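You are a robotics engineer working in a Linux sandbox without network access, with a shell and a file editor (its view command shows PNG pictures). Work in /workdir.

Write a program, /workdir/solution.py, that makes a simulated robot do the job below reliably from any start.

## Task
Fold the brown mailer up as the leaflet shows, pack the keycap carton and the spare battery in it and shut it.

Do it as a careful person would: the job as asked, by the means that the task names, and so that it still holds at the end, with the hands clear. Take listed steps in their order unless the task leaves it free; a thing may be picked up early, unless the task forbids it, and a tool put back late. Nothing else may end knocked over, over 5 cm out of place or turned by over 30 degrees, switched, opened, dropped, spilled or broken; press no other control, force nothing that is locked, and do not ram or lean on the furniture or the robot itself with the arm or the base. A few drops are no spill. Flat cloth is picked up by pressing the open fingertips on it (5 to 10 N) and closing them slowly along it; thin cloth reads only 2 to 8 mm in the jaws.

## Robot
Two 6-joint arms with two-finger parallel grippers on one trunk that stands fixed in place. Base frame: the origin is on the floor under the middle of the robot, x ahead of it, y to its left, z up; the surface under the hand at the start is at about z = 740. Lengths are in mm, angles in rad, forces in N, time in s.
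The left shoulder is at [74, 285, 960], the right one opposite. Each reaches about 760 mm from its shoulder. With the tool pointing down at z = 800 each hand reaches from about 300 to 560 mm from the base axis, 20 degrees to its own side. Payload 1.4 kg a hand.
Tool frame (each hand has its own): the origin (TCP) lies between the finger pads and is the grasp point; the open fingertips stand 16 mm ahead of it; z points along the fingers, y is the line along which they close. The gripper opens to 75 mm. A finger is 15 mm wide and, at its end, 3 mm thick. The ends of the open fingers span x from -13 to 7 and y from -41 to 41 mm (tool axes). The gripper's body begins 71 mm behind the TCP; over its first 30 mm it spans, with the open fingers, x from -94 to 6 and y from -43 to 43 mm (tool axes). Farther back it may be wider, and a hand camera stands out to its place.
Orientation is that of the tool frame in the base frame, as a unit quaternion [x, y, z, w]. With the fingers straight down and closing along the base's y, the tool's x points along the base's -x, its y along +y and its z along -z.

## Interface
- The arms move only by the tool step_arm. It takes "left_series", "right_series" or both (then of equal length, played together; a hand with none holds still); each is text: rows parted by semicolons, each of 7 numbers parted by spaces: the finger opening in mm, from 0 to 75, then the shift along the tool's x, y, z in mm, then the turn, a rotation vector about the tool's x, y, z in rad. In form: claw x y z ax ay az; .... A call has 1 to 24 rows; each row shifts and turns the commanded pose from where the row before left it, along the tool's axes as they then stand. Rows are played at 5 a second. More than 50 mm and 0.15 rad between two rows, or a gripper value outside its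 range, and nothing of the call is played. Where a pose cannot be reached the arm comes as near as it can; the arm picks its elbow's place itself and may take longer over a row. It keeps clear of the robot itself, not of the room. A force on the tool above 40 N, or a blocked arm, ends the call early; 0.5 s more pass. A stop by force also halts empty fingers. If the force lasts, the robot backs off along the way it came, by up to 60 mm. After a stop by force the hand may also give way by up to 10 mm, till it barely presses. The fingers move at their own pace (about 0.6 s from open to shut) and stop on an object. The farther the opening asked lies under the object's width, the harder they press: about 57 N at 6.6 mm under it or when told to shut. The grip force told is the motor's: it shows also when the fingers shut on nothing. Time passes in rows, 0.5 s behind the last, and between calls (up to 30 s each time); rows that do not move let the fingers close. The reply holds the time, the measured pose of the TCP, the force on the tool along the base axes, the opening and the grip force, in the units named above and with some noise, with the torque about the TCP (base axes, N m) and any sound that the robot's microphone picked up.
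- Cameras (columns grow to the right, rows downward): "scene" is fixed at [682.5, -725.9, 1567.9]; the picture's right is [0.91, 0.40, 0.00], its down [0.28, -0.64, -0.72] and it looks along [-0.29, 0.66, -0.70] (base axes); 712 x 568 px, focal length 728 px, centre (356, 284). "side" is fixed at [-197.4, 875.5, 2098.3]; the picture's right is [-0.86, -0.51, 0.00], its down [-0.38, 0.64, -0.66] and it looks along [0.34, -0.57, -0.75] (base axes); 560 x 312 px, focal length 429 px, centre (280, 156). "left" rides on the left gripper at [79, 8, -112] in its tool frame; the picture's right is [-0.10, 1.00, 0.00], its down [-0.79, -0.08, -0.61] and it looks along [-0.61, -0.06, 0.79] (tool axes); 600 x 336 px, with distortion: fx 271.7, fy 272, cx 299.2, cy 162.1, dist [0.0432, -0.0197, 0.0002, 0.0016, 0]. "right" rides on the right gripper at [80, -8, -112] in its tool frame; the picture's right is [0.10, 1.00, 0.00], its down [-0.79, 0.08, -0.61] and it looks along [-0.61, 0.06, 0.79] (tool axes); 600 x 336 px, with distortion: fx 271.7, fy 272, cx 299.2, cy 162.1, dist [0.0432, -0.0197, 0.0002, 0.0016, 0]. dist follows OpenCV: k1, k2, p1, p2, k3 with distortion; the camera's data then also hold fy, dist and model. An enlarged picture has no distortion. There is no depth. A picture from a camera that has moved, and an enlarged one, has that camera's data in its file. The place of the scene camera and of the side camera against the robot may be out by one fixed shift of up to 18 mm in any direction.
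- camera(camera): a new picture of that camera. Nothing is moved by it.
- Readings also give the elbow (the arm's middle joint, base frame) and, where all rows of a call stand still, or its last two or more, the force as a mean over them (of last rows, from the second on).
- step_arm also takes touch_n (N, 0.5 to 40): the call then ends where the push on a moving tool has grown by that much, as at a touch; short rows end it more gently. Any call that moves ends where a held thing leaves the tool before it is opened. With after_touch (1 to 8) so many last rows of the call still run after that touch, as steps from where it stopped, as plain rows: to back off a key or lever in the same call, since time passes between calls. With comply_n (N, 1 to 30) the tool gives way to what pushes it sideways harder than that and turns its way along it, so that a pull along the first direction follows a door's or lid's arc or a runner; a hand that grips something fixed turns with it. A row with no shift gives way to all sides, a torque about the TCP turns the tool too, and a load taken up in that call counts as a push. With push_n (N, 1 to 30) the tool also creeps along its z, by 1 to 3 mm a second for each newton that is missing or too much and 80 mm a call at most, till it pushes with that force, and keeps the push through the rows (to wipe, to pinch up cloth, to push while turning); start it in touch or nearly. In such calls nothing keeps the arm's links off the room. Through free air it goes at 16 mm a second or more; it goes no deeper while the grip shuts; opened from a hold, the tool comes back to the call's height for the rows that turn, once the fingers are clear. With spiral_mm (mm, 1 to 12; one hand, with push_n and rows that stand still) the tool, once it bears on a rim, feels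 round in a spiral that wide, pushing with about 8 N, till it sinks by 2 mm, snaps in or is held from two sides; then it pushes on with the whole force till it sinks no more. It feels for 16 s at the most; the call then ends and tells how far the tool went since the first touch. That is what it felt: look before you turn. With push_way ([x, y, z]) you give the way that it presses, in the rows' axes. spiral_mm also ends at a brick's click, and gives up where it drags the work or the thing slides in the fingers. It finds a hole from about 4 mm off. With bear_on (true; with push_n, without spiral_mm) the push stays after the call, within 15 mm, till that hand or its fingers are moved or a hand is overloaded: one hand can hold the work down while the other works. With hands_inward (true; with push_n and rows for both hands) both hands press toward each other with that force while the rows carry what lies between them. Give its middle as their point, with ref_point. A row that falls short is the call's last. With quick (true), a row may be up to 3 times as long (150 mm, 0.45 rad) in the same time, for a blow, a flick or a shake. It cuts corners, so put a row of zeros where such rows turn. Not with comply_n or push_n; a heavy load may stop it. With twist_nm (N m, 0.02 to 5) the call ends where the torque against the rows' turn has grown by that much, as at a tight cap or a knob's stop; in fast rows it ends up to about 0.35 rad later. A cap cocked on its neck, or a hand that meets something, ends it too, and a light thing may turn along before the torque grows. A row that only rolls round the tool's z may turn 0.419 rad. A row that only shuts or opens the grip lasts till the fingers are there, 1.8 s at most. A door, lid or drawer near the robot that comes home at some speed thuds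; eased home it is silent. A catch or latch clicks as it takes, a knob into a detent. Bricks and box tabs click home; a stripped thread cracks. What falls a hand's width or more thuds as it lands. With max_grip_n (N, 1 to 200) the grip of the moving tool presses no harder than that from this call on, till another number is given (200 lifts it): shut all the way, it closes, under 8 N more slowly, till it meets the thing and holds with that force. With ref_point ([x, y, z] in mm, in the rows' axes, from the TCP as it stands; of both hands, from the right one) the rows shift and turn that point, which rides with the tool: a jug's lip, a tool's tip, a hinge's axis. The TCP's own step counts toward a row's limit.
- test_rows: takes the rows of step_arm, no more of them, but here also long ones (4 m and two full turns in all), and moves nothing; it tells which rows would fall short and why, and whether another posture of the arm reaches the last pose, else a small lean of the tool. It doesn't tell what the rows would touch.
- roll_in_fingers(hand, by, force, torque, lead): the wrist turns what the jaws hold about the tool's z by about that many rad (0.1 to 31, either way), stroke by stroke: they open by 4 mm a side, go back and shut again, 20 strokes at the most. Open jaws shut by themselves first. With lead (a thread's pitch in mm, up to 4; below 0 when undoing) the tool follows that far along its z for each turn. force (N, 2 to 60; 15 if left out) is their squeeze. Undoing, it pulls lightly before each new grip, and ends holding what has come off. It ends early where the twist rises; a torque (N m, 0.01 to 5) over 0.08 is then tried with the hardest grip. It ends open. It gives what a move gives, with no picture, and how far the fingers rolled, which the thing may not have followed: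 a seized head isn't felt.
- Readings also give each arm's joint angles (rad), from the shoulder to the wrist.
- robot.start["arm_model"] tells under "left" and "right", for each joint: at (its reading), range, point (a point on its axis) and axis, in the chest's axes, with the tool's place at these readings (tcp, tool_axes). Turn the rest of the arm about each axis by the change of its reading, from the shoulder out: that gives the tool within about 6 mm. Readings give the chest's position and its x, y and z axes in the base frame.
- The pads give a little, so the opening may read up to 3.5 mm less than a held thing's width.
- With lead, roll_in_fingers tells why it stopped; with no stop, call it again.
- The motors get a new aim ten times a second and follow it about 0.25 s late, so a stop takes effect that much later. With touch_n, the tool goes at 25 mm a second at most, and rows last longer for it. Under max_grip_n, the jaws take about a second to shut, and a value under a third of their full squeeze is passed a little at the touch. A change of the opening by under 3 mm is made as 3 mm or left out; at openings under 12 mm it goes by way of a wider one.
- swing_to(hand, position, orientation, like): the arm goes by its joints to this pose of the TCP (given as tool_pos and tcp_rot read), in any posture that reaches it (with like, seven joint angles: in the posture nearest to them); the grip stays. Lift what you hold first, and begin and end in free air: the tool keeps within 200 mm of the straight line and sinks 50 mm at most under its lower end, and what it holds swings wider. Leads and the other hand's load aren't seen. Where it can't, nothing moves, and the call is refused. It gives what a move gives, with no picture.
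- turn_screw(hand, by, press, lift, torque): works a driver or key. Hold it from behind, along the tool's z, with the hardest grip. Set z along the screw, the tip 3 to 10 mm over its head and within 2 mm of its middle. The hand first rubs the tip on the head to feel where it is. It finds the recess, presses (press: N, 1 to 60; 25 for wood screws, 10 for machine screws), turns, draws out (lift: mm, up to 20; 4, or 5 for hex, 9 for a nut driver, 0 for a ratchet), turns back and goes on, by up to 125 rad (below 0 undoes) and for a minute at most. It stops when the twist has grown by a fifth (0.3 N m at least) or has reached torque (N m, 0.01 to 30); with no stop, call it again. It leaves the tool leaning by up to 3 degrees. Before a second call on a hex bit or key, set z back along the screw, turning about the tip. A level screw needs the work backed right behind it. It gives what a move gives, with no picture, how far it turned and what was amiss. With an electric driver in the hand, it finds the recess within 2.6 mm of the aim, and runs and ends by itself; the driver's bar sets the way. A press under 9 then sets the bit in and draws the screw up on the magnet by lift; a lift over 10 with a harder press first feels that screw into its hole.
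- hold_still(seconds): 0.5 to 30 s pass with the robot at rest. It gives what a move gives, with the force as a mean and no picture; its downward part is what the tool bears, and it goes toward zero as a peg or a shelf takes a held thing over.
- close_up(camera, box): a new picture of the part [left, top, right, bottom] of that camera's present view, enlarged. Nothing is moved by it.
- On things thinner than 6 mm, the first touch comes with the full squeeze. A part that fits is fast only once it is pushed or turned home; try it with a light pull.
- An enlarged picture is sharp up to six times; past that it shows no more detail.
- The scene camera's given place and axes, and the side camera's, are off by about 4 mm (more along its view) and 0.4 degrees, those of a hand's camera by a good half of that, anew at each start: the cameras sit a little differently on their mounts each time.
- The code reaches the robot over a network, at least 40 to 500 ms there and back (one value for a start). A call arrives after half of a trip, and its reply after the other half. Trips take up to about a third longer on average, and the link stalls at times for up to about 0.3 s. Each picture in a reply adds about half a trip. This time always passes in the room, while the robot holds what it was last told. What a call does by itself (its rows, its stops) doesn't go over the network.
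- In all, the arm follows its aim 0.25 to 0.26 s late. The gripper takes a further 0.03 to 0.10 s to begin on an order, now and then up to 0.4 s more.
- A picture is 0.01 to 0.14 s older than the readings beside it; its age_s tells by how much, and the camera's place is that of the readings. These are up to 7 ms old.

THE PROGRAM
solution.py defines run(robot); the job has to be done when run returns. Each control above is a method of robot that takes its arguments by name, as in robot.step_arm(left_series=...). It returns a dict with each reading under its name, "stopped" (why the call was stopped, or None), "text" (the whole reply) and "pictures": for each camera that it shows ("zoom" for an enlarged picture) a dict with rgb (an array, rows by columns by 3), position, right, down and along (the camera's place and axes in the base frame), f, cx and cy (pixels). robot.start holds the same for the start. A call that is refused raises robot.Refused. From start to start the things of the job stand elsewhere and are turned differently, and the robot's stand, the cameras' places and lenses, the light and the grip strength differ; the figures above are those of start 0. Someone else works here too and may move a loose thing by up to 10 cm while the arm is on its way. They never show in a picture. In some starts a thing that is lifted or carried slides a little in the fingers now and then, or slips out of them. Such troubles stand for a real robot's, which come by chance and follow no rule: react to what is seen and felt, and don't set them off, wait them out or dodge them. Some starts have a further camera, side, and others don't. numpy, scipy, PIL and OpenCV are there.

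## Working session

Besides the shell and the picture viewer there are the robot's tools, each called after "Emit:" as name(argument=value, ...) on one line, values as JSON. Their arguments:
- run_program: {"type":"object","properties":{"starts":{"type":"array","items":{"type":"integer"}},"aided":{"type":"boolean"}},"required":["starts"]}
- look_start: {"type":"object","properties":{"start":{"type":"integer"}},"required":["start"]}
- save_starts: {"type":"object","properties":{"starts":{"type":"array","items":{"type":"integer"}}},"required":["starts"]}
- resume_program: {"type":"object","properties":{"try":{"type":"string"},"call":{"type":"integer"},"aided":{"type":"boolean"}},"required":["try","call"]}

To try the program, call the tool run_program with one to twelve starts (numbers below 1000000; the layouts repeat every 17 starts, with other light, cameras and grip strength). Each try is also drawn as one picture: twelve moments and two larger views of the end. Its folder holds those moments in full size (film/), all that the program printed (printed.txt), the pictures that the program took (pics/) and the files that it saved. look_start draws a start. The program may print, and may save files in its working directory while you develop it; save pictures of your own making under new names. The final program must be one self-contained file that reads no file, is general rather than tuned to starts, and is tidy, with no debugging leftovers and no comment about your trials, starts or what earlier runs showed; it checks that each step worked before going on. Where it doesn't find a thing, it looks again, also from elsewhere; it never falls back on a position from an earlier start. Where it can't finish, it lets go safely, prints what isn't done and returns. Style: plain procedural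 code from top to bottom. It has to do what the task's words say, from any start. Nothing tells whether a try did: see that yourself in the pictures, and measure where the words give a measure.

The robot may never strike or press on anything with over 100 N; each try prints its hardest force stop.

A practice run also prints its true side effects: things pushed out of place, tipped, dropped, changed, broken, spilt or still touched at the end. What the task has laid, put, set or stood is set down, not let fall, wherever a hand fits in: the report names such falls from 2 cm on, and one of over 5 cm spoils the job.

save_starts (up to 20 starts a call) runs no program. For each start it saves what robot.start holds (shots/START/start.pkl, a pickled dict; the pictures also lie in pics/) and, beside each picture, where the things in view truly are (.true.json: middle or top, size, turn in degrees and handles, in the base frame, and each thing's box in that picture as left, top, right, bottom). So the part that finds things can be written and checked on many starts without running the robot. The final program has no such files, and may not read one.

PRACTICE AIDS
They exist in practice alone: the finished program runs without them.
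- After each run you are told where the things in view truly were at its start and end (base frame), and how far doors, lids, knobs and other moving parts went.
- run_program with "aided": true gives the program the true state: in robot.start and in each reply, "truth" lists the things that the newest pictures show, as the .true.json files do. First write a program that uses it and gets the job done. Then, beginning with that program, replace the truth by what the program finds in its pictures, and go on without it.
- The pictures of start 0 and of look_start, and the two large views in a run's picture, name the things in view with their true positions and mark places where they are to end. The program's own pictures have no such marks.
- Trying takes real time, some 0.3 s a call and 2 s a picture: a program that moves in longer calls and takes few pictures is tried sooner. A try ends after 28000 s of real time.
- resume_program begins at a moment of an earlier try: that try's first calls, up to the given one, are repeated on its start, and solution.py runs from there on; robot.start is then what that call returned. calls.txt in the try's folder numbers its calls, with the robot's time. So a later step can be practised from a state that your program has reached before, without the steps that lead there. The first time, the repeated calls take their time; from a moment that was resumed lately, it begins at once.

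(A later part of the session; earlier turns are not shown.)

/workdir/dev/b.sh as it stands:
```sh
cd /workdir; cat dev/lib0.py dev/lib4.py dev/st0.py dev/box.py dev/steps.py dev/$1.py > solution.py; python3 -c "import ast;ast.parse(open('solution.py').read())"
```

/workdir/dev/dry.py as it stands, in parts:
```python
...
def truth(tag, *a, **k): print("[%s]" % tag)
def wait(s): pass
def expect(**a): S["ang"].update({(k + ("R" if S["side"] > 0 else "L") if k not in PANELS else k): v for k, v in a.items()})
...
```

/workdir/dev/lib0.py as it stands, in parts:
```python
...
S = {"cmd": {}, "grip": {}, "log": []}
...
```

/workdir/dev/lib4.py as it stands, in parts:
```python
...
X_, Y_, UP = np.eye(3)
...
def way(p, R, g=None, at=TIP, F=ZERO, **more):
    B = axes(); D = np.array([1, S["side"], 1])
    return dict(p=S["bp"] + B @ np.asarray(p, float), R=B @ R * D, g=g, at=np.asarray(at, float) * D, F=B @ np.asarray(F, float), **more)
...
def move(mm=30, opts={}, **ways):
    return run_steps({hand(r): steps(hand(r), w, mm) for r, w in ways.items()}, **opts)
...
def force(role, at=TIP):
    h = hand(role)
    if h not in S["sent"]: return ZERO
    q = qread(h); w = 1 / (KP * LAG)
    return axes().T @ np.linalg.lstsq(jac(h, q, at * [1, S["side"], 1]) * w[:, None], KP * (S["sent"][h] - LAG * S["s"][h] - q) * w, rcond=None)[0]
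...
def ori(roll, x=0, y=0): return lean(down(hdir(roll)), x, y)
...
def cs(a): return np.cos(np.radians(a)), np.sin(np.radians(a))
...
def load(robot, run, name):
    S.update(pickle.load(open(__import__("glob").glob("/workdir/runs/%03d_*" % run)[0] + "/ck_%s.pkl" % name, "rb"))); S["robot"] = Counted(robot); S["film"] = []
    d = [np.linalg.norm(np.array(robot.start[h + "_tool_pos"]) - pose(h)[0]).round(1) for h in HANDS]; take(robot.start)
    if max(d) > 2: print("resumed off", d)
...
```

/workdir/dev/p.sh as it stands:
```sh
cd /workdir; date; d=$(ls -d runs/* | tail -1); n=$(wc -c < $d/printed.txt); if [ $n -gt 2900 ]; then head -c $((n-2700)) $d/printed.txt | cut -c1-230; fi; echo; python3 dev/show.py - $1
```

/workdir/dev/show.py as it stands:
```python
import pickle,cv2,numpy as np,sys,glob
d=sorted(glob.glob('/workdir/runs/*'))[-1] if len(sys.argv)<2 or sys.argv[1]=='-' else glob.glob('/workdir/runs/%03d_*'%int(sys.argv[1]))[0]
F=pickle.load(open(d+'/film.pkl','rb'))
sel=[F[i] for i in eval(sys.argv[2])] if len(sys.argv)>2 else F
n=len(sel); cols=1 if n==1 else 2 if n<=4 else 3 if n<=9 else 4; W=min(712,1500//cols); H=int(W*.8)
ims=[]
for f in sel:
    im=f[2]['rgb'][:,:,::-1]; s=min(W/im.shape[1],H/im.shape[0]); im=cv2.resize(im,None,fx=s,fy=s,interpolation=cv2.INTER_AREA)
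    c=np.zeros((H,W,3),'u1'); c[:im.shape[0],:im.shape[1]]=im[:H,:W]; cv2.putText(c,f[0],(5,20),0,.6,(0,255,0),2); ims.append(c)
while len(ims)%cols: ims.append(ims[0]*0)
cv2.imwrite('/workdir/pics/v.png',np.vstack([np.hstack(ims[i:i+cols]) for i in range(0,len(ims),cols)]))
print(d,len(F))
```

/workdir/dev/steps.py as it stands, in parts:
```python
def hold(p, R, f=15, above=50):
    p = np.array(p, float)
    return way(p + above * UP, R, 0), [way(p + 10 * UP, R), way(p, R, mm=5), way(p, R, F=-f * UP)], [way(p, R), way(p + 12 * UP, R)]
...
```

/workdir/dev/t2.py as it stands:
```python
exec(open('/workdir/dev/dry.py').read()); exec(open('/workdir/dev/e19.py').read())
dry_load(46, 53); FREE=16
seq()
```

Emit:
resume_program(try="047_start0", call=65, aided=true)

```text
start 0: the program ran to its end; ended at 294 s after 72 calls; force stops 0; side effects: none; picture: runs/048_start0/film.png
truly, at the start (base frame, mm): brown mailer middle [357.0, -96.0, 741.0], turned -88.0 degrees; keycap carton middle [335.0, -398.0, 748.0], turned -5.0 degrees; brown mailer inside top [361.0, -96.0, 743.0], turned -88.0 degrees; spare battery middle [322.0, 237.0, 749.0], turned -27.0 degrees; brown mailer left front ear middle [271.0, 10.0, 741.0], turned to -0.0 degrees (shut 90.0, open 0.0); brown mailer left outer wall middle [354.0, 23.0, 741.0], turned to -0.0 degrees (shut 90.0, open 0.0); brown mailer left wall top middle [353.0, 56.0, 741.0], turned to 0.0 degrees (shut 90.0, open 0.0); brown mailer left inner wall middle [352.0, 90.0, 741.0], turned to 0.0 degrees (shut 90.0, open 0.0); brown mailer front wall middle [273.0, -99.0, 741.0], turned to 0.0 degrees (shut 90.0, open 0.0); brown mailer left back ear middle [437.0, 15.0, 741.0], turned to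 0.0 degrees (shut 90.0, open 0.0); brown mailer back wall middle [442.0, -94.0, 741.0], turned to -0.0 degrees (shut 90.0, open 0.0); brown mailer right front ear middle [277.0, -207.0, 741.0], turned to -0.0 degrees (shut 90.0, open 0.0); brown mailer left lid wing middle [522.0, 8.0, 741.0], turned to 0.0 degrees (shut 90.0, open 0.0); brown mailer right outer wall middle [360.0, -215.0, 741.0], turned to -0.0 degrees (shut 90.0, open 0.0); brown mailer lid middle [524.0, -92.0, 741.0], turned to -0.0 degrees (shut 90.0, open 0.0); brown mailer right back ear middle [443.0, -203.0, 741.0], turned to 0.0 degrees (shut 90.0, open 0.0)
truly, at the end (base frame, mm): brown mailer middle [376.0, -4.0, 741.0], turned -90.0 degrees; keycap carton middle [335.0, -398.0, 748.0], turned -5.0 degrees; brown mailer inside top [380.0, -4.0, 743.0], turned -90.0 degrees; spare battery middle [322.0, 243.0, 749.0], turned -19.0 degrees; brown mailer left inner wall middle [375.0, 182.0, 741.0], turned to 0.2 degrees (shut 90.0, open 0.0); brown mailer right inner wall middle [378.0, -190.0, 742.0], turned to 0.1 degrees (shut 90.0, open 0.0); brown mailer left wall top middle [375.0, 149.0, 742.0], turned to -0.2 degrees (shut 90.0, open 0.0); brown mailer right wall top middle [378.0, -157.0, 742.0], turned to -0.1 degrees (shut 90.0, open 0.0); brown mailer left front ear middle [335.0, 76.0, 776.0], turned to 101.9 degrees (shut 90.0, open 0.0); brown mailer left outer wall middle [375.0, 115.0, 742.0], turned to 0.0 degrees (shut 90.0, open 0.0); brown mailer right front ear middle [337.0, -86.0, 776.0], turned to 98.5 degrees (shut 90.0, open 0.0); brown mailer right outer wall middle [377.0, -123.0, 742.0], turned to 0.1 degrees (shut 90.0, open 0.0); brown mailer left back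 ear middle [421.0, 78.0, 778.0], turned to 97.7 degrees (shut 90.0, open 0.0); brown mailer right back ear middle [422.0, -88.0, 778.0], turned to 91.2 degrees (shut 90.0, open 0.0); brown mailer left lid wing middle [492.0, 96.0, 834.0], turned to 0.0 degrees (shut 90.0, open 0.0); brown mailer right lid wing middle [494.0, -102.0, 835.0], turned to 1.1 degrees (shut 90.0, open 0.0)
truly, parts that move: brown mailer left front ear turns from 90 (shut) to 0 (open) degrees: -0 at the start, -6 to 170.1 on the way, 101.9 at the end; brown mailer left outer wall turns from 90 (shut) to 0 (open) degrees: -0 at the start, -0 to -0 on the way, 0 at the end; brown mailer left wall top turns from 90 (shut) to 0 (open) degrees: 0 at the start, -0.2 to 0 on the way, -0.2 at the end; brown mailer left inner wall turns from 90 (shut) to 0 (open) degrees: 0 at the start, 0 to 0.2 on the way, 0.2 at the end; brown mailer front wall turns from 90 (shut) to 0 (open) degrees: 0 at the start, 0 to 91 on the way, 72.8 at the end; brown mailer left back ear turns from 90 (shut) to 0 (open) degrees: 0 at the start, -11 to 163.4 on the way, 97.7 at the end; brown mailer back wall turns from 90 (shut) to 0 (open) degrees: -0 at the start, -0 to 88.1 on the way, 65 at the end; brown mailer right front ear turns from 90 (shut) to 0 (open) degrees: -0 at the start, -6 to 168.5 on the way, 98.5 at the end
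ar 35 t=214 #88] box [0 0 0] +0 back=65 front=88 bearL=-11 fearL=-6 bearR=91 fearR=29 | H -47 -6 3 (1 -0 -17 |20|) W 115 -39 24 (-0.0 1.0 1.8)
[fear 120 t=217 #91] box [0 0 0] +0 back=65 front=75 bearL=-11 fearL=-6 bearR=91 fearR=130 | H -47 -6 3 (1 -0 -17 |21|) W 65 -31 28 (-0.9 -0.9 0.6)
[fear 155 t=218 #93] box [0 0 0] +0 back=65 front=72 bearL=-11 fearL=-6 bearR=91 fearR=168 | H -47 -6 3 (1 -0 -17 |22|) W 51 -51 23 (-0.4 -0.9 -0.1)
[fear held t=223 #96] box [0 0 0] +0 back=65 front=72 bearL=-11 fearL=-6 bearR=91 fearR=168 | H -47 -6 3 (1 -0 -17 |21|) W 51 -51 23 (-0.2 -0.8 0.1)
[fear rest t=227 #99] box [0 0 0] +0 back=65 front=72 bearL=-11 fearL=-6 bearR=91 fearR=98 | H -47 -6 3 (1 -0 -17 |22|) W 167 -10 55 (0.4 0.2 0.6)
[bear start t=242 #105] box [0 0 0] +0 back=65 front=72 bearL=-11 bearR=91 fearR=98 | H -48 -7 3 (0 0 -18 |21|) W 121 88 6 (0.2 -0.2 0.4)
[bear 35 t=245 #108] box [0 0 0] +0 back=88 front=72 bearL=34 fearL=-6 bearR=91 fearR=98 | H -48 -7 3 (0 0 -18 |20|) W 112 42 22 (1.2 -1.5 3.2)
[bear 120 t=248 #111] box [0 0 0] +0 back=72 front=72 bearL=135 fearL=-6 lid=-20 bearR=91 fearR=98 | H -48 -7 3 (0 1 -18 |22|) W 60 32 33 (1.1 0.0 1.6)
[bear 155 t=249 #113] box [0 0 0] +0 back=65 front=72 bearL=163 fearL=-6 lid=-20 bearR=91 fearR=98 | H -48 -7 3 (0 1 -18 |20|) W 49 48 25 (1.6 -0.1 2.2)
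[bear held t=260 #116] box [0 0 0] +0 back=65 front=72 bearL=163 fearL=-6 lid=-20 bearR=91 fearR=98 | H -48 -7 3 (0 0 -18 |20|) W 49 49 25 (2.0 -0.5 2.5)
[bear rest t=264 #119] box [0 0 0] +0 back=65 front=72 bearL=98 fearL=-6 bearR=91 fearR=98 | H -48 -7 3 (0 0 -18 |21|) W 165 20 62 (1.6 -0.2 1.7)
[fear start t=266 #121] box [0 0 0] +0 back=65 front=72 bearL=98 fearL=-6 bearR=91 fearR=98 | H -48 -7 3 (0 0 -18 |20|) W 118 -95 8 (6.1 -0.8 6.3)
[fear 35 t=269 #124] box [0 0 0] +0 back=65 front=91 bearL=98 fearL=28 bearR=91 fearR=98 | H -48 -7 3 (0 0 -18 |20|) W 115 -43 22 (1.7 0.9 3.7)
[fear 120 t=271 #127] box [0 0 0] +0 back=65 front=74 bearL=98 fearL=135 bearR=91 fearR=98 | H -48 -7 3 (1 0 -18 |19|) W 62 -32 29 (0.7 -1.0 1.0)
[fear 155 t=273 #129] box [0 0 0] +0 back=65 front=73 bearL=98 fearL=170 bearR=91 fearR=98 | H -48 -7 3 (1 0 -18 |20|) W 50 -52 22 (0.4 -0.4 0.6)
[fear held t=284 #132] box [0 0 0] +0 back=65 front=73 bearL=98 fearL=170 bearR=91 fearR=98 | H -48 -6 3 (0 0 -18 |20|) W 50 -53 22 (0.7 -0.2 0.9)
[fear rest t=287 #135] box [0 0 0] +0 back=65 front=73 bearL=98 fearL=102 bearR=91 fearR=98 | H -48 -6 3 (0 0 -18 |20|) W 166 -12 57 (1.2 0.3 1.4)
```

```bash
cd /workdir; sh dev/p.sh "[5,12,19,26]"
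```

```text
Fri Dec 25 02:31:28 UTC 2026
[bear start t=195 #69] box [0 0 0] +0 back=76 front=73 bearL=-11 fearL=-6 bearR=-11 wingR=1 | H -47 -6 3 (1 -0 -17 |21|) W 119 85 14 (0.7 0.0 0.7)
[bear 35 t=197 #72] box [0 0 0] +0 back=78 front=73 bearL=-11 fearL=-6 bearR=50 fearR=-6 wingR=1 | H -47 -6 3 (1 -0 -17 |21|) W 113 34 23 (0.4 -0.9 1.9)
[bear 120 t=200 #75] box [0 0 0] +0 back=74 front=73 bearL=-11 fearL=-6 lid=-20 bearR=128 fearR=-6 wingR=1 | H -47 -6 3 (1 -0 -17 |21|) W 62 30 32 (-0.8 0.6 -0.5)
[bear 155 t=201 #77] box [0 0 0] +0 back=65 front=73 bearL=-11 fearL=-6 lid=-20 bearR=157 fearR=-6 wingR=1 | H -47 -6 3 (1 -0 -17 |21|) W 51 48 26 (-0.2 0.8 0.2)
[bear held t=206 #80] box [0 0 0] +0 back=65 front=73 bearL=-11 fearL=-6 lid=-20 bearR=157 fearR=-6 wingR=1 | H -47 -6 3 (1 -0 -17 |21|) W 51 48 26 (0.2 0.4 0.5)
[bear rest t=210 #83] box [0 0 0] +0 back=65 front=73 bearL=-11 fearL=-6 bearR=91 fearR=-6 | H -47

/workdir/runs/048_start0 28
```

View /workdir/pics/v.png

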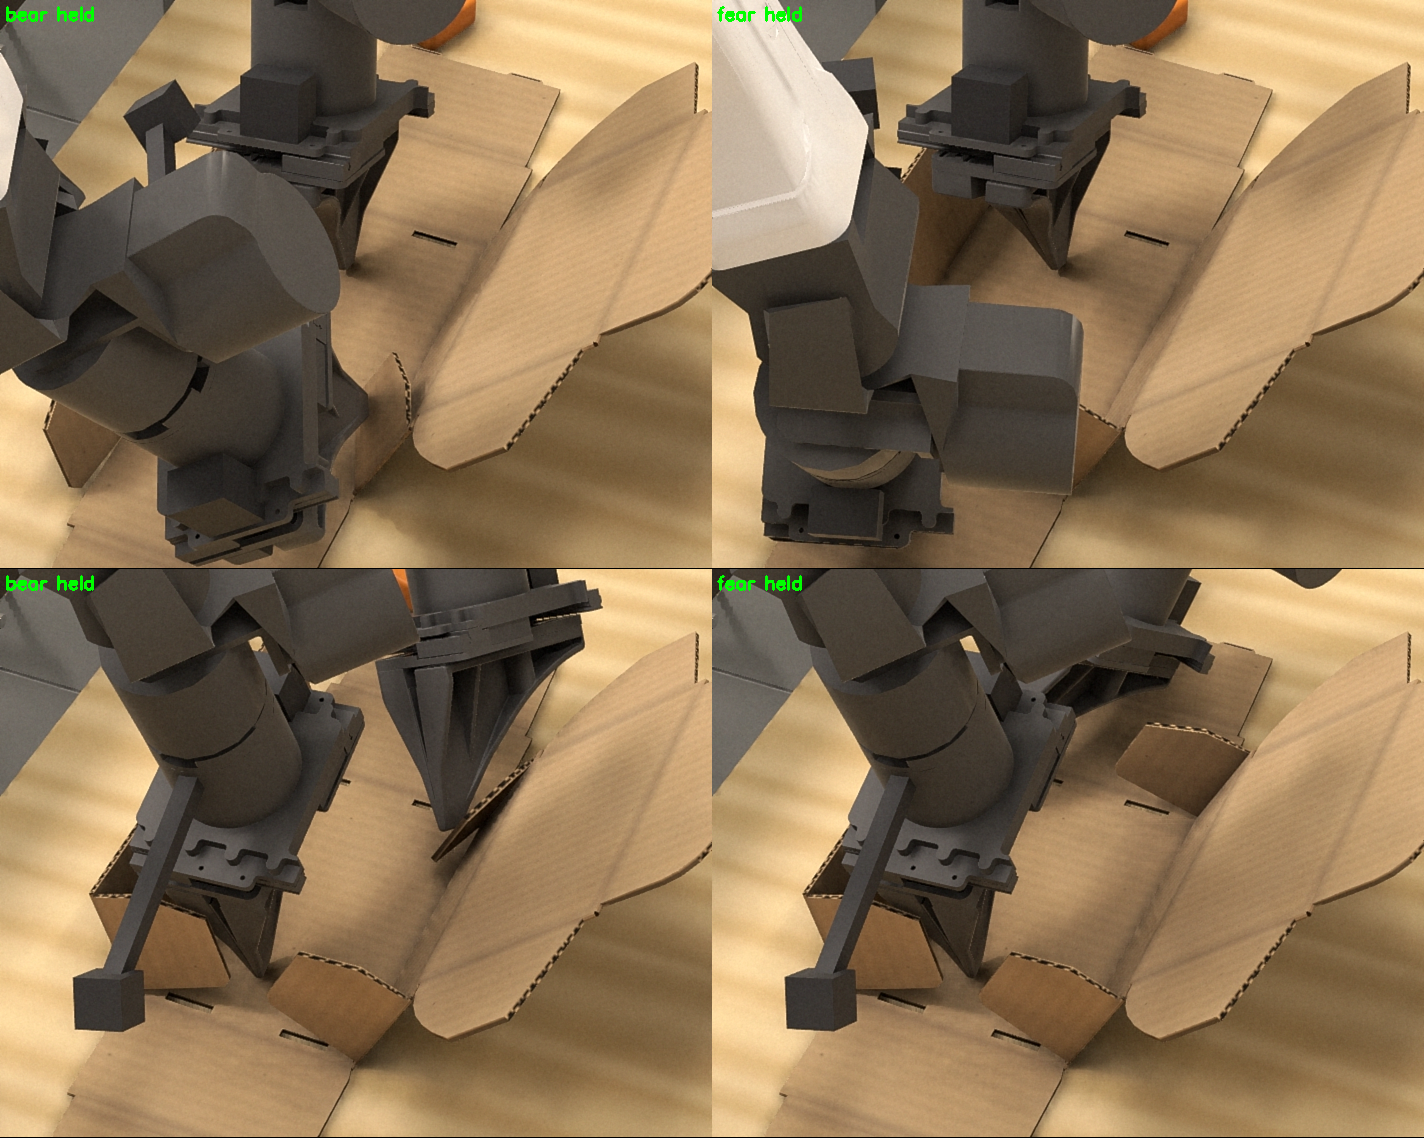

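```bash
cd /workdir; cat > dev/e19.py <<'E'
def seq():
    h0, h1, h2 = hold([-170, -5, 2], ori(180, -20, 0), 18, 60); R = ori(0, 30, -5)
    def Q(a, r, off, f=0, R=R, **k):
        c, s = cs(a); u = UP * s - Y_ * c; t = UP * c + Y_ * s
        return way([20, -54, 1.5] + u * r + t * off, R, 0, F=t * f, **k)
    def rd(tag):
        truth(tag, upd=False, quiet=True); return "%.1f" % S["ang"]["front"]
    move(hold=h1, work=[way([170, -30, 100], R, 0), Q(60, 100, -10)])
    def push_in(a, secs):
        move(mm=12, work=[Q(55, 85, -8), Q(55, 50, -8), Q(80, 50, -6, 1)] + [Q(b, 50, -6, 3) for b in np.linspace(90, a, 4)])
        if secs: wait(secs)
        p = rd("in"); f = force("work")
        move(mm=15, work=[Q(b, 50, -6) for b in np.linspace(a, 55, 5)[1:]] + [Q(55, 85, -8)]); r = rd("rest"); wait(8)
        print("in", p, "for", secs, f, "-> rest", r, rd("rest"), "ear", S["ang"]["fearR"])
    def push_out(a, secs):
        R2 = ori(0, 30, 15)
        move(mm=15, work=[Q(80, 90, 0, R=R2), Q(125, 85, 0, R=R2), Q(125, 50, 0, R=R2)] + [Q(b, 50, 7, R=R2) for b in np.linspace(110, a, 4)])
        if secs: wait(secs)
        p = rd("out"); f = force("work")
        move(mm=15, work=[Q(b, 50, 7, R=R2) for b in np.linspace(a, 125, 3)[1:]] + [Q(125, 90, 0, R=R2), Q(80, 95, 0)]); r = rd("rest"); wait(8)
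        print("out", p, "for", secs, f, "-> rest", r, rd("rest"))
    push_in(95, 5); push_in(120, 0); push_in(145, 0); push_out(72, 0); push_out(60, 0); push_in(95, 5); push_in(160, 0); push_in(160, 15); push_out(85, 5)
def main(robot):
    load(robot, 47, 65); seq()
E
sed -i 's/dry_load(46, 53)/dry_load(47, 65)/' dev/t2.py; sed -i 's/^def wait(s): pass/def wait(s): pass\ndef force(*a): return ZERO/' dev/dry.py; python3 dev/t2.py | grep -v '^\[' | grep -v front| awk 'NF>4' | head; sh dev/b.sh e19
```

```text
in 73.3 for 5 [0. 0. 0.] -> rest 73.3 73.3 ear -6.0
in 73.3 for 0 [0. 0. 0.] -> rest 73.3 73.3 ear -6.0
in 73.3 for 0 [0. 0. 0.] -> rest 73.3 73.3 ear -6.0
out 73.3 for 0 [0. 0. 0.] -> rest 73.3 73.3
out 73.3 for 0 [0. 0. 0.] -> rest 73.3 73.3
in 73.3 for 5 [0. 0. 0.] -> rest 73.3 73.3 ear -6.0
in 73.3 for 0 [0. 0. 0.] -> rest 73.3 73.3 ear -6.0
in 73.3 for 15 [0. 0. 0.] -> rest 73.3 73.3 ear -6.0
out 73.3 for 5 [0. 0. 0.] -> rest 73.3 73.3
```

Emit:
resume_program(try="047_start0", call=65, aided=true)

```text
start 0: the program ran to its end; ended at 358 s after 59 calls; force stops 0; side effects: spares box left inner is still touched; picture: runs/049_start0/film.png
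truly, at the start (base frame, mm): brown mailer middle [357.0, -96.0, 741.0], turned -88.0 degrees; keycap carton middle [335.0, -398.0, 748.0], turned -5.0 degrees; brown mailer inside top [361.0, -96.0, 743.0], turned -88.0 degrees; spare battery middle [322.0, 237.0, 749.0], turned -27.0 degrees; brown mailer left front ear middle [271.0, 10.0, 741.0], turned to -0.0 degrees (shut 90.0, open 0.0); brown mailer left outer wall middle [354.0, 23.0, 741.0], turned to -0.0 degrees (shut 90.0, open 0.0); brown mailer left wall top middle [353.0, 56.0, 741.0], turned to 0.0 degrees (shut 90.0, open 0.0); brown mailer left inner wall middle [352.0, 90.0, 741.0], turned to 0.0 degrees (shut 90.0, open 0.0); brown mailer front wall middle [273.0, -99.0, 741.0], turned to 0.0 degrees (shut 90.0, open 0.0); brown mailer left back ear middle [437.0, 15.0, 741.0], turned to 0.0 degrees (shut 90.0, open 0.0); brown mailer back wall middle [442.0, -94.0, 741.0], turned to -0.0 degrees (shut 90.0, open 0.0); brown mailer right front ear middle [277.0, -207.0, 741.0], turned to -0.0 degrees (shut 90.0, open 0.0); brown mailer left lid wing middle [522.0, 8.0, 741.0], turned to 0.0 degrees (shut 90.0, open 0.0); brown mailer right outer wall middle [360.0, -215.0, 741.0], turned to -0.0 degrees (shut 90.0, open 0.0); brown mailer lid middle [524.0, -92.0, 741.0], turned to -0.0 degrees (shut 90.0, open 0.0); brown mailer right back ear middle [443.0, -203.0, 741.0], turned to 0.0 degrees (shut 90.0, open 0.0)
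truly, at the end (base frame, mm): brown mailer middle [377.0, -4.0, 742.0], turned -89.0 degrees; keycap carton middle [335.0, -398.0, 748.0], turned -5.0 degrees; brown mailer inside top [381.0, -4.0, 743.0], turned -89.0 degrees; spare battery middle [322.0, 244.0, 749.0], turned -19.0 degrees; brown mailer left inner wall middle [375.0, 182.0, 741.0], turned to 0.8 degrees (shut 90.0, open 0.0); brown mailer left wall top middle [375.0, 149.0, 741.0], turned to -0.8 degrees (shut 90.0, open 0.0); brown mailer left outer wall middle [375.0, 115.0, 741.0], turned to -0.0 degrees (shut 90.0, open 0.0); brown mailer front wall middle [319.0, -4.0, 772.0], turned to 83.7 degrees (shut 90.0, open 0.0); brown mailer left front ear middle [315.0, 104.0, 770.0], turned to -9.1 degrees (shut 90.0, open 0.0); brown mailer left back ear middle [441.0, 105.0, 769.0], turned to -10.8 degrees (shut 90.0, open 0.0); brown mailer right front ear middle [317.0, -113.0, 770.0], turned to -9.1 degrees (shut 90.0, open 0.0); brown mailer left lid wing middle [473.0, 97.0, 845.0], turned to 0.0 degrees (shut 90.0, open 0.0); brown mailer right outer wall middle [378.0, -123.0, 742.0], turned to 0.0 degrees (shut 90.0, open 0.0); brown mailer back wall middle [438.0, -3.0, 771.0], turned to 76.2 degrees (shut 90.0, open 0.0); brown mailer lid middle [474.0, -3.0, 844.0], turned to -19.7 degrees (shut 90.0, open 0.0); brown mailer right wall top middle [378.0, -157.0, 742.0], turned to -0.1 degrees (shut 90.0, open 0.0)
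truly, parts that move: brown mailer left front ear turns from 90 (shut) to 0 (open) degrees: -0 at the start, -22 to -0 on the way, -9.1 at the end; brown mailer left outer wall turns from 90 (shut) to 0 (open) degrees: -0 at the start, -0.2 to -0 on the way, -0 at the end; brown mailer left wall top turns from 90 (shut) to 0 (open) degrees: 0 at the start, -0.8 to 0 on the way, -0.8 at the end; brown mailer left inner wall turns from 90 (shut) to 0 (open) degrees: 0 at the start, 0 to 0.9 on the way, 0.8 at the end; brown mailer front wall turns from 90 (shut) to 0 (open) degrees: 0 at the start, 0 to 146 on the way, 83.7 at the end; brown mailer left back ear turns from 90 (shut) to 0 (open) degrees: 0 at the start, -11 to 0 on the way, -10.8 at the end; brown mailer back wall turns from 90 (shut) to 0 (open) degrees: -0 at the start, -0 to 76.3 on the way, 76.2 at the end; brown mailer right front ear turns from 90 (shut) to 0 (open) degrees: -0 at the start, -22 to -0 on the way, -9.1 at the end
in 103.7 for 5 [0.2 1.2 0.1] -> rest 84.8 84.8 ear -6.0
in 120.6 for 0 [ 0.9  1.4 -0.2] -> rest 84.8 84.8 ear -5.9
in 139.4 for 0 [-0.1  1.7 -3.5] -> rest 84.8 84.8 ear -6.2
out 74.9 for 0 [ 0.6 -0.2  1.3] -> rest 74.9 74.9
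out 64.0 for 0 [ 0.4 -0.4  1.6] -> rest 68.1 68.1
in 102.8 for 5 [0.8 0.7 1.6] -> rest 84.8 84.8 ear -6.2
in 142.0 for 0 [-2.2  3.4 -9.6] -> rest 84.9 84.9 ear -5.8
in 146.0 for 15 [-1.8  3.1 -8.4] -> rest 87.1 87.1 ear -9.1
out 83.8 for 5 [0.7 0.2 2. ] -> rest 83.7 83.7
```

```bash
cd /workdir; ls dev runs | head -120; cat dev/b.sh; cat dev/lib0.py; cat dev/lib4.py
```

```text
dev:
a1.py
a2.py
a3.py
a4.py
a5.py
a6.py
a7.py
b.sh
box.py
cal0.pkl
ck_back.pkl
ck_back1.pkl
ck_back2.pkl
ck_back3.pkl
ck_front.pkl
clear.py
dry.py
e1.py
e10.py
e11.py
e12.py
e13.py
e14.py
e15.py
e16.py
e17.py
e18.py
e19.py
e2.py
e3.py
e4.py
e5.py
e6.py
e7.py
e8.py
e9.py
lib0.py
lib1.py
lib2.py
lib3.py
lib4.py
off.py
p.sh
plan.py
show.py
st0.py
steps.py
steps_old.py
t1.py
t2.py
var
vis0.py
vis1.py

runs:
002_start16
003_start10
004_start0
005_start0
006_start0
007_start0
008_start6
009_start0
010_start0
011_start0
012_start0
013_start0
014_start0
015_start0
016_start0
017_start0
018_start0
019_start0
020_start0
021_start0
022_start0
023_start0
024_start0
025_start0
026_start0
027_start0
028_start0
029_start0
030_start0
031_start0
032_start0
033_start0
034_start0
035_start0
036_start0
037_start0
038_start0
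039_start0
040_start0
041_start0
042_start0
043_start0
044_start0
045_start0
046_start0
047_start0
048_start0
049_start0
cd /workdir; cat dev/lib0.py dev/lib4.py dev/st0.py dev/box.py dev/steps.py dev/$1.py > solution.py; python3 -c "import ast;ast.parse(open('solution.py').read())"
import numpy as np, pickle, time
from scipy.spatial.transform import Rotation as Rot
np.set_printoptions(precision=1, suppress=True, linewidth=200)
J = [0, 1, 3, 4, 5, 6]
HANDS = ("left", "right")
S = {"cmd": {}, "grip": {}, "log": []}
class Halt(Exception): pass
def unit(v):
    v = np.asarray(v, float); return v / np.linalg.norm(v)
def rot(v):
    v = np.asarray(v, float); a = np.linalg.norm(v)
    if a < 1e-12: return np.eye(3)
    x, y, z = v / a
    K = np.array([[0, -z, y], [z, 0, -x], [-y, x, 0]])
    return np.eye(3) + np.sin(a) * K + (1 - np.cos(a)) * K @ K
def rotvec(R): return Rot.from_matrix(R).as_rotvec()
def frame(z, x=None, y=None):
    z = unit(z)
    if x is not None:
        x = unit(np.asarray(x, float) - z * np.dot(x, z)); y = np.cross(z, x)
    else:
        y = unit(np.asarray(y, float) - z * np.dot(y, z)); x = np.cross(y, z)
    return np.column_stack([x, y, z])
def load_arms(start):
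    S["arm"] = {}
    for h in HANDS:
        m = start["arm_model"][h]; c = np.array(start["chest position"])
        A = np.array(m["tool_axes"]).T
        u, _, v = np.linalg.svd(A)
        S["arm"][h] = dict(at=np.array(m["at"])[J], lim=np.array(m["range"])[J] + [[0, 0], [0, 0], [.15, 0], [0, 0], [0, 0], [0, 0]], pt=np.array(m["point"])[J] + c,
                           ax=np.array([unit(m["axis"][j]) for j in J]), p=np.array(m["tcp"]) + c, R=u @ v)
def fk(h, q, full=False):
    a = S["arm"][h]; R = np.eye(3); t = np.zeros(3); pts = []; axs = []
    for i in range(6):
        pts.append(R @ a["pt"][i] + t); axs.append(R @ a["ax"][i])
        Q = rot(a["ax"][i] * (q[i] - a["at"][i]))
        t = t + R @ (a["pt"][i] - Q @ a["pt"][i]); R = R @ Q
    p = R @ a["p"] + t
    if full: return p, R @ a["R"], np.array(pts), np.array(axs)
    return p, R @ a["R"]
def ik(h, p, R, q0, n=40):
    q = np.array(q0, float); lim = S["arm"][h]["lim"]
    for _ in range(n):
        pp, RR, pts, axs = fk(h, q, True)
        e = np.r_[p - pp, 200 * rotvec(R @ RR.T)]
        if np.linalg.norm(e) < 0.02: break
        Jm = np.vstack([np.cross(axs, pp - pts).T, 200 * axs.T])
        d = np.linalg.solve(Jm.T @ Jm + 20 * np.eye(6), Jm.T @ e)
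        q = np.clip(q + d * min(1, 0.5 / max(np.abs(d).max(), 1e-9)), lim[:, 0], lim[:, 1])
    return q, np.linalg.norm(e)
def take(r):
    S["r"] = {**S.get("r", {}), **r}; return r
def pose(h):
    r = S["r"]; return np.array(r[h + "_tool_pos"]), Rot.from_quat(r[h + "_tcp_rot"]).as_matrix()
def joints(h): return np.array(S["r"][h + "_joint angles"])[J]
def begin(robot):
    S["robot"] = robot; take(robot.start)
    if "arm_model" in robot.start: load_arms(robot.start)
    for h in HANDS: S["cmd"][h] = pose(h); S["grip"][h] = 75.0
def line(a, b, mm=40, rad=0.12, n=None):
    v = rotvec(b[1] @ a[1].T)
    n = n or int(max(1, np.ceil(np.linalg.norm(b[0] - a[0]) / mm), np.ceil(np.linalg.norm(v) / rad)))
    return [(a[0] + (b[0] - a[0]) * k / n, rot(v * k / n) @ a[1]) for k in range(1, n + 1)]
def play(paths, **kw):
    n = max(len(p) for p in paths.values())
    for s in range(0, n, 24):
        args = {}
        for h, path in paths.items():
            rows = []
            for k in range(s, min(n, s + 24)):
                w = path[min(k, len(path) - 1)]; p0, R0 = S["cmd"][h]
                if len(w) > 2: S["grip"][h] = w[2]
                d = R0.T @ (w[0] - p0); v = rotvec(R0.T @ w[1])
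                rows.append("%.1f %.3f %.3f %.3f %.5f %.5f %.5f" % (S["grip"][h], *d, *v))
                S["cmd"][h] = (w[0], w[1])
            args[h + "_series"] = ";".join(rows)
        r = take(S["robot"].step_arm(**args, **kw))
        if r["stopped"] or "out of reach" in r["text"]:
            print("STOP", r["stopped"], [l for l in r["text"].split("\n") if "out of reach" in l])
            for h in paths: S["cmd"][h] = pose(h)
            if S.get("strict", True): raise Halt
            return False
    return True
def go(h, p, R, g=None, mm=40, rad=0.12, **kw):
    if g is not None: S["grip"][h] = g
    return play({h: line(S["cmd"][h], (np.array(p, float), R), mm, rad)}, **kw)
def project(pic, P):
    d = np.asarray(P, float) - pic["position"]; z = d @ pic["along"]
    x = d @ pic["right"] / z; y = d @ pic["down"] / z
    if "dist" in pic:
        k1, k2, p1, p2, k3 = pic["dist"]; r2 = x * x + y * y; s = 1 + r2 * (k1 + r2 * (k2 + r2 * k3))
        x, y = x * s + 2 * p1 * x * y + p2 * (r2 + 2 * x * x), y * s + p1 * (r2 + 2 * y * y) + 2 * p2 * x * y
    return np.stack([pic["cx"] + pic["f"] * x, pic["cy"] + pic.get("fy", pic["f"]) * y], -1)
def zoom_at(cam, P, half):
    pic = S["robot"].start["pictures"][cam]; u, v = project(pic, P)
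    H, W = pic["rgb"].shape[:2]; s = half * pic["f"] / np.dot(np.asarray(P) - pic["position"], pic["along"])
    w, hh = s * W / H, s
    u = np.clip(u, w, W - w); v = np.clip(v, hh, H - hh)
    r = S["robot"].close_up(camera=cam, box=[float(u - w), float(v - hh), float(u + w), float(v + hh)])
    return r["pictures"]["zoom"]
KP = np.array([80., 80, 80, 10, 10, 10])
LAG = np.radians([0.3, 0.67, 0.6, 0.4, 0.43, 0.36])
TIP = np.array([0., 0, 16])
ZERO = np.zeros(3)
X_, Y_, UP = np.eye(3)
def qread(h): return ik(h, *pose(h), joints(h))[0]
def qtrue(h): return qread(h) + S["off"][h]
def resync(h):
    S["q"][h] = qtrue(h); S["qc"][h] = S["q"][h].copy(); S["s"][h] = np.zeros(6); S["F"][h] = ZERO; S["cmd"][h] = pose(h)
def begin2(robot, off=None):
    begin(robot)
    S["off"] = {h: np.radians(off[k]) if off else np.zeros(6) for k, h in enumerate(HANDS)}
    S["q"] = {}; S["qc"] = {}; S["s"] = {}; S["F"] = {}; S["film"] = []; S["sent"] = {}; S["side"] = 1; S["ang"] = {}
    for h in HANDS: resync(h)
def hand(role): return role if role in HANDS else HANDS[(S["side"] > 0) == (role == "work")]
def jac(h, q, at):
    p, R, pts, axs = fk(h, q, True)
    return np.cross(axs, (p + R @ at - pts) / 1000)
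def axes(): return S["bR"] * [S["side"], 1, 1]
def way(p, R, g=None, at=TIP, F=ZERO, **more):
    B = axes(); D = np.array([1, S["side"], 1])
    return dict(p=S["bp"] + B @ np.asarray(p, float), R=B @ R * D, g=g, at=np.asarray(at, float) * D, F=B @ np.asarray(F, float), **more)
def unreachable(h, p, e, q):
    S["un"] = S.get("un", 0) + 1
    if S["un"] < 8: print("UNREACHABLE", h, axes().T @ (p - S["bp"]), round(e), np.round(q, 2).tolist())
    if e > 6 and "robot" in S: raise Halt
def steps(h, ways, mm, rad=0.11):
    out = []; q = S["q"][h]; F0 = S["F"][h]; g0 = S["grip"][h]
    for w in ways:
        g1 = g0 if w["g"] is None else w["g"]
        p0, R0 = fk(h, q); at0 = w["at"] + [0, np.sign(w["at"][1]) * (g0 - g1) / 2 * w.get("pad", 0), 0]; p0 = p0 + R0 @ at0; v = rotvec(w["R"] @ R0.T)
        n = w.get("n") or int(max(1, np.ceil(np.linalg.norm(w["p"] - p0) / w.get("mm", mm) - .05), np.ceil(np.linalg.norm(v) / rad), np.ceil(np.linalg.norm(w["F"] - F0) / 4), np.ceil(abs(g1 - g0) / 25)))
        for k in range(1, n + 1):
            t = k / n; R = rot(v * t) @ R0; p = p0 + (w["p"] - p0) * t; F = F0 + (w["F"] - F0) * t; at = at0 + (w["at"] - at0) * t
            q, e = ik(h, p - R @ at, R, q)
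            if e > 1 and (k == n or e > 6): unreachable(h, p, e, q)
            out.append((q, jac(h, q, at) @ F / KP, g0 + (g1 - g0) * t, F))
        F0 = w["F"]; g0 = g1
    return out
def run_steps(Q, **kw):
    n = max(len(s) for s in Q.values()); rows = {h: [] for h in Q}
    for k in range(n):
        new = {}
        for h, st in Q.items():
            q, dq, g, F = st[min(k, len(st) - 1)]; lim = S["arm"][h]["lim"]
            S["s"][h] = np.clip(S["s"][h] + (q + dq - S["qc"][h]) / 0.002, -1, 1)
            S["q"][h] = q; S["qc"][h] = q + dq; S["F"][h] = F
            S["sent"][h] = np.clip(q + dq + LAG * S["s"][h] - S["off"][h], lim[:, 0] + .01, lim[:, 1] - .01)
            new[h] = (rows[h][-1] if rows[h] else S["cmd"][h], fk(h, S["sent"][h]), g)
        m = max(len(line(a, b, 48, .145)) for a, b, g in new.values())
        for h, (a, b, g) in new.items(): rows[h] += [w + (g,) for w in line(a, b, n=m)]
    ok = play(rows, **kw)
    if not ok:
        for h in Q: resync(h)
    return ok
def move(mm=30, opts={}, **ways):
    return run_steps({hand(r): steps(hand(r), w, mm) for r, w in ways.items()}, **opts)
def jsteps(h, q1, g=None):
    q0 = S["q"][h]; n = 1; g = S["grip"][h] if g is None else g
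    while True:
        qs = [q0 + (q1 - q0) * k / n for k in range(n + 1)]; P = [fk(h, q) for q in qs]
        if all(np.linalg.norm(a[0] - b[0]) < 40 and np.linalg.norm(rotvec(a[1].T @ b[1])) < 0.125 for a, b in zip(P, P[1:])): return [(q, np.zeros(6), g, ZERO) for q in qs[1:]]
        n += 1
def seed(h, p):
    b = S["arm"][h]["pt"][0]; a = np.arctan2(p[1] - b[1], p[0] - b[0]) * S["arm"][h]["ax"][0][2]
    return np.array([a, .8, 1.5, .7, 1.57, 0])
def reach(h, w):
    return ik(h, w["p"] - w["R"] @ w["at"], w["R"], seed(h, w["p"]), 100)
def jmove(**T):
    Q = {}
    for r, w in T.items():
        h = hand(r); q, e = reach(h, w)
        if e > 1: unreachable(h, w["p"], e, q)
        Q[h] = jsteps(h, q, w["g"])
    return run_steps(Q)
def set_box(c, yaw):
    S["bp"] = np.array([c[0], c[1], 740.]); S["bR"] = rot([0, 0, np.radians(yaw)])
def where(role, at=TIP):
    h = hand(role); p, R = fk(h, qtrue(h)); return axes().T @ (p + R @ (at * [1, S["side"], 1]) - S["bp"])
def force(role, at=TIP):
    h = hand(role)
    if h not in S["sent"]: return ZERO
    q = qread(h); w = 1 / (KP * LAG)
    return axes().T @ np.linalg.lstsq(jac(h, q, at * [1, S["side"], 1]) * w[:, None], KP * (S["sent"][h] - LAG * S["s"][h] - q) * w, rcond=None)[0]
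def tilt(R, toward, deg): return rot(unit(np.cross(UP, toward)) * np.radians(deg)) @ R
def hdir(deg): return np.array([np.cos(np.radians(deg)), np.sin(np.radians(deg)), 0])
def down(xdir): return frame(-UP, xdir)
def lean(R, x, y):
    v = np.array([np.tan(np.radians(x)), np.tan(np.radians(y)), 0])
    return tilt(R, v, np.degrees(np.arctan(np.linalg.norm(v)))) if v.any() else R
def ori(roll, x=0, y=0): return lean(down(hdir(roll)), x, y)
def face(R, toward, off): return TIP + [0, np.sign(R[:, 1] @ toward) * off, 0]
def cs(a): return np.cos(np.radians(a)), np.sin(np.radians(a))
def wait(s): take(S["robot"].hold_still(seconds=s))
# ---- practice only
NAMES = {"front wall": "front", "back wall": "back", "lid": "lid", "tuck flap": "tuck"}
for k, w in (("L", "left"), ("R", "right")):
    NAMES.update({w + " front ear": "fear" + k, w + " back ear": "bear" + k, w + " lid wing": "wing" + k, w + " outer wall": "outer" + k, w + " wall top": "top" + k, w + " inner wall": "inner" + k})
def truth(tag, cams=("work",), upd=True, half=130, at=TIP, quiet=False):
    T = {}
    for c in cams:
        if c in ("scene", "side"):
            pic = SCENE[c]
            P = S["bp"] + S["bR"] @ [0, 10, 60]; u, v = project(pic, P); H, W = pic["size"]
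            s = half * pic["f"] / np.dot(P - pic["position"], pic["along"]); w = s * W / H
            u = np.clip(u, w, W - w); v = np.clip(v, s, H - s)
            r = S["robot"].close_up(camera=c, box=[float(u - w), float(v - s), float(u + w), float(v + s)]); im = r["pictures"]["zoom"]
        else:
            c = hand(c); r = S["robot"].camera(camera=c); im = r["pictures"][c]
        take(r); S["film"].append((tag, c, im, r.get("truth"), {h: (joints(h), pose(h), S["r"][h + "_grip_width"]) for h in HANDS}))
        for t in r.get("truth", []): T[t["name"]] = t
    b = T.get("brown mailer"); s = ""
    if b:
        y0 = np.degrees(np.arctan2(S["bR"][1, 0], S["bR"][0, 0]))
        s = "box %s %+.0f%s" % ((S["bR"].T @ (np.array(b["centre"]) + [*BIAS[:2], -1] - S["bp"])).round().astype(int), b["yaw"] + BIAS[2] - y0, " tilt %.0f" % b["tilt"] if b["tilt"] > .5 else "")
        if upd: set_box(np.array(b["centre"][:2]) + BIAS[:2], b["yaw"] + BIAS[2])
    A = {NAMES.get(n[13:], n): t["now"] for n, t in sorted(T.items()) if "now" in t}; S["ang"].update(A)
    save(S.get("calls", 0)); I = lambda v: " ".join("%.0f" % x for x in v)
    if not quiet: print("[%s t=%.0f #%d]" % (tag, S["r"]["t"], S.get("calls", 0)), s, " ".join("%s=%.0f" % a for a in A.items() if abs(a[1]) > 1), "| H %s (%s |%.0f|) W %s (%s)" % (I(where("hold")), I(force("hold")), np.linalg.norm(S["r"][hand("hold") + "_contact_force"]), I(where("work", at)), " ".join("%.1f" % x for x in force("work", at))))
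    pickle.dump(S["film"], open("film.pkl", "wb"))
    return T
def expect(**a): pass
OFF0 = ([0.97,-0.68,1.08,-1.97,2.55,1.06], [-0.39,-0.53,1.06,-1.45,-0.13,1.37])
BIAS = np.array([1.5, -1.5, -.6])
class Counted:
    def __init__(s, r): s.r = r; s.start = r.start; s.Refused = r.Refused
    def __getattr__(s, n):
        f = getattr(s.r, n)
        def g(*a, **k):
            o = f(*a, **k); S["calls"] = S.get("calls", 0) + 1
            for l in o.get("text", "").split("\n"):
                if n == "step_arm" and l.split(":")[0] not in o and not l.startswith("played all"): print("  #%d TEXT" % S["calls"], l[:260])
            return o
        return g
def save(name):
    pickle.dump({k: v for k, v in S.items() if k not in ("robot", "film")}, open("ck_%s.pkl" % name, "wb"))
def load(robot, run, name):
    S.update(pickle.load(open(__import__("glob").glob("/workdir/runs/%03d_*" % run)[0] + "/ck_%s.pkl" % name, "rb"))); S["robot"] = Counted(robot); S["film"] = []
    d = [np.linalg.norm(np.array(robot.start[h + "_tool_pos"]) - pose(h)[0]).round(1) for h in HANDS]; take(robot.start)
    if max(d) > 2: print("resumed off", d)
def need(**k):
    for n, (lo, hi) in k.items():
        if not lo <= S["ang"].get(n, 0) <= hi: print("NEED", n); raise Halt
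def run(robot):
    try: main(robot)
    except Halt: truth("halt", ("left", "right", "scene"))
```

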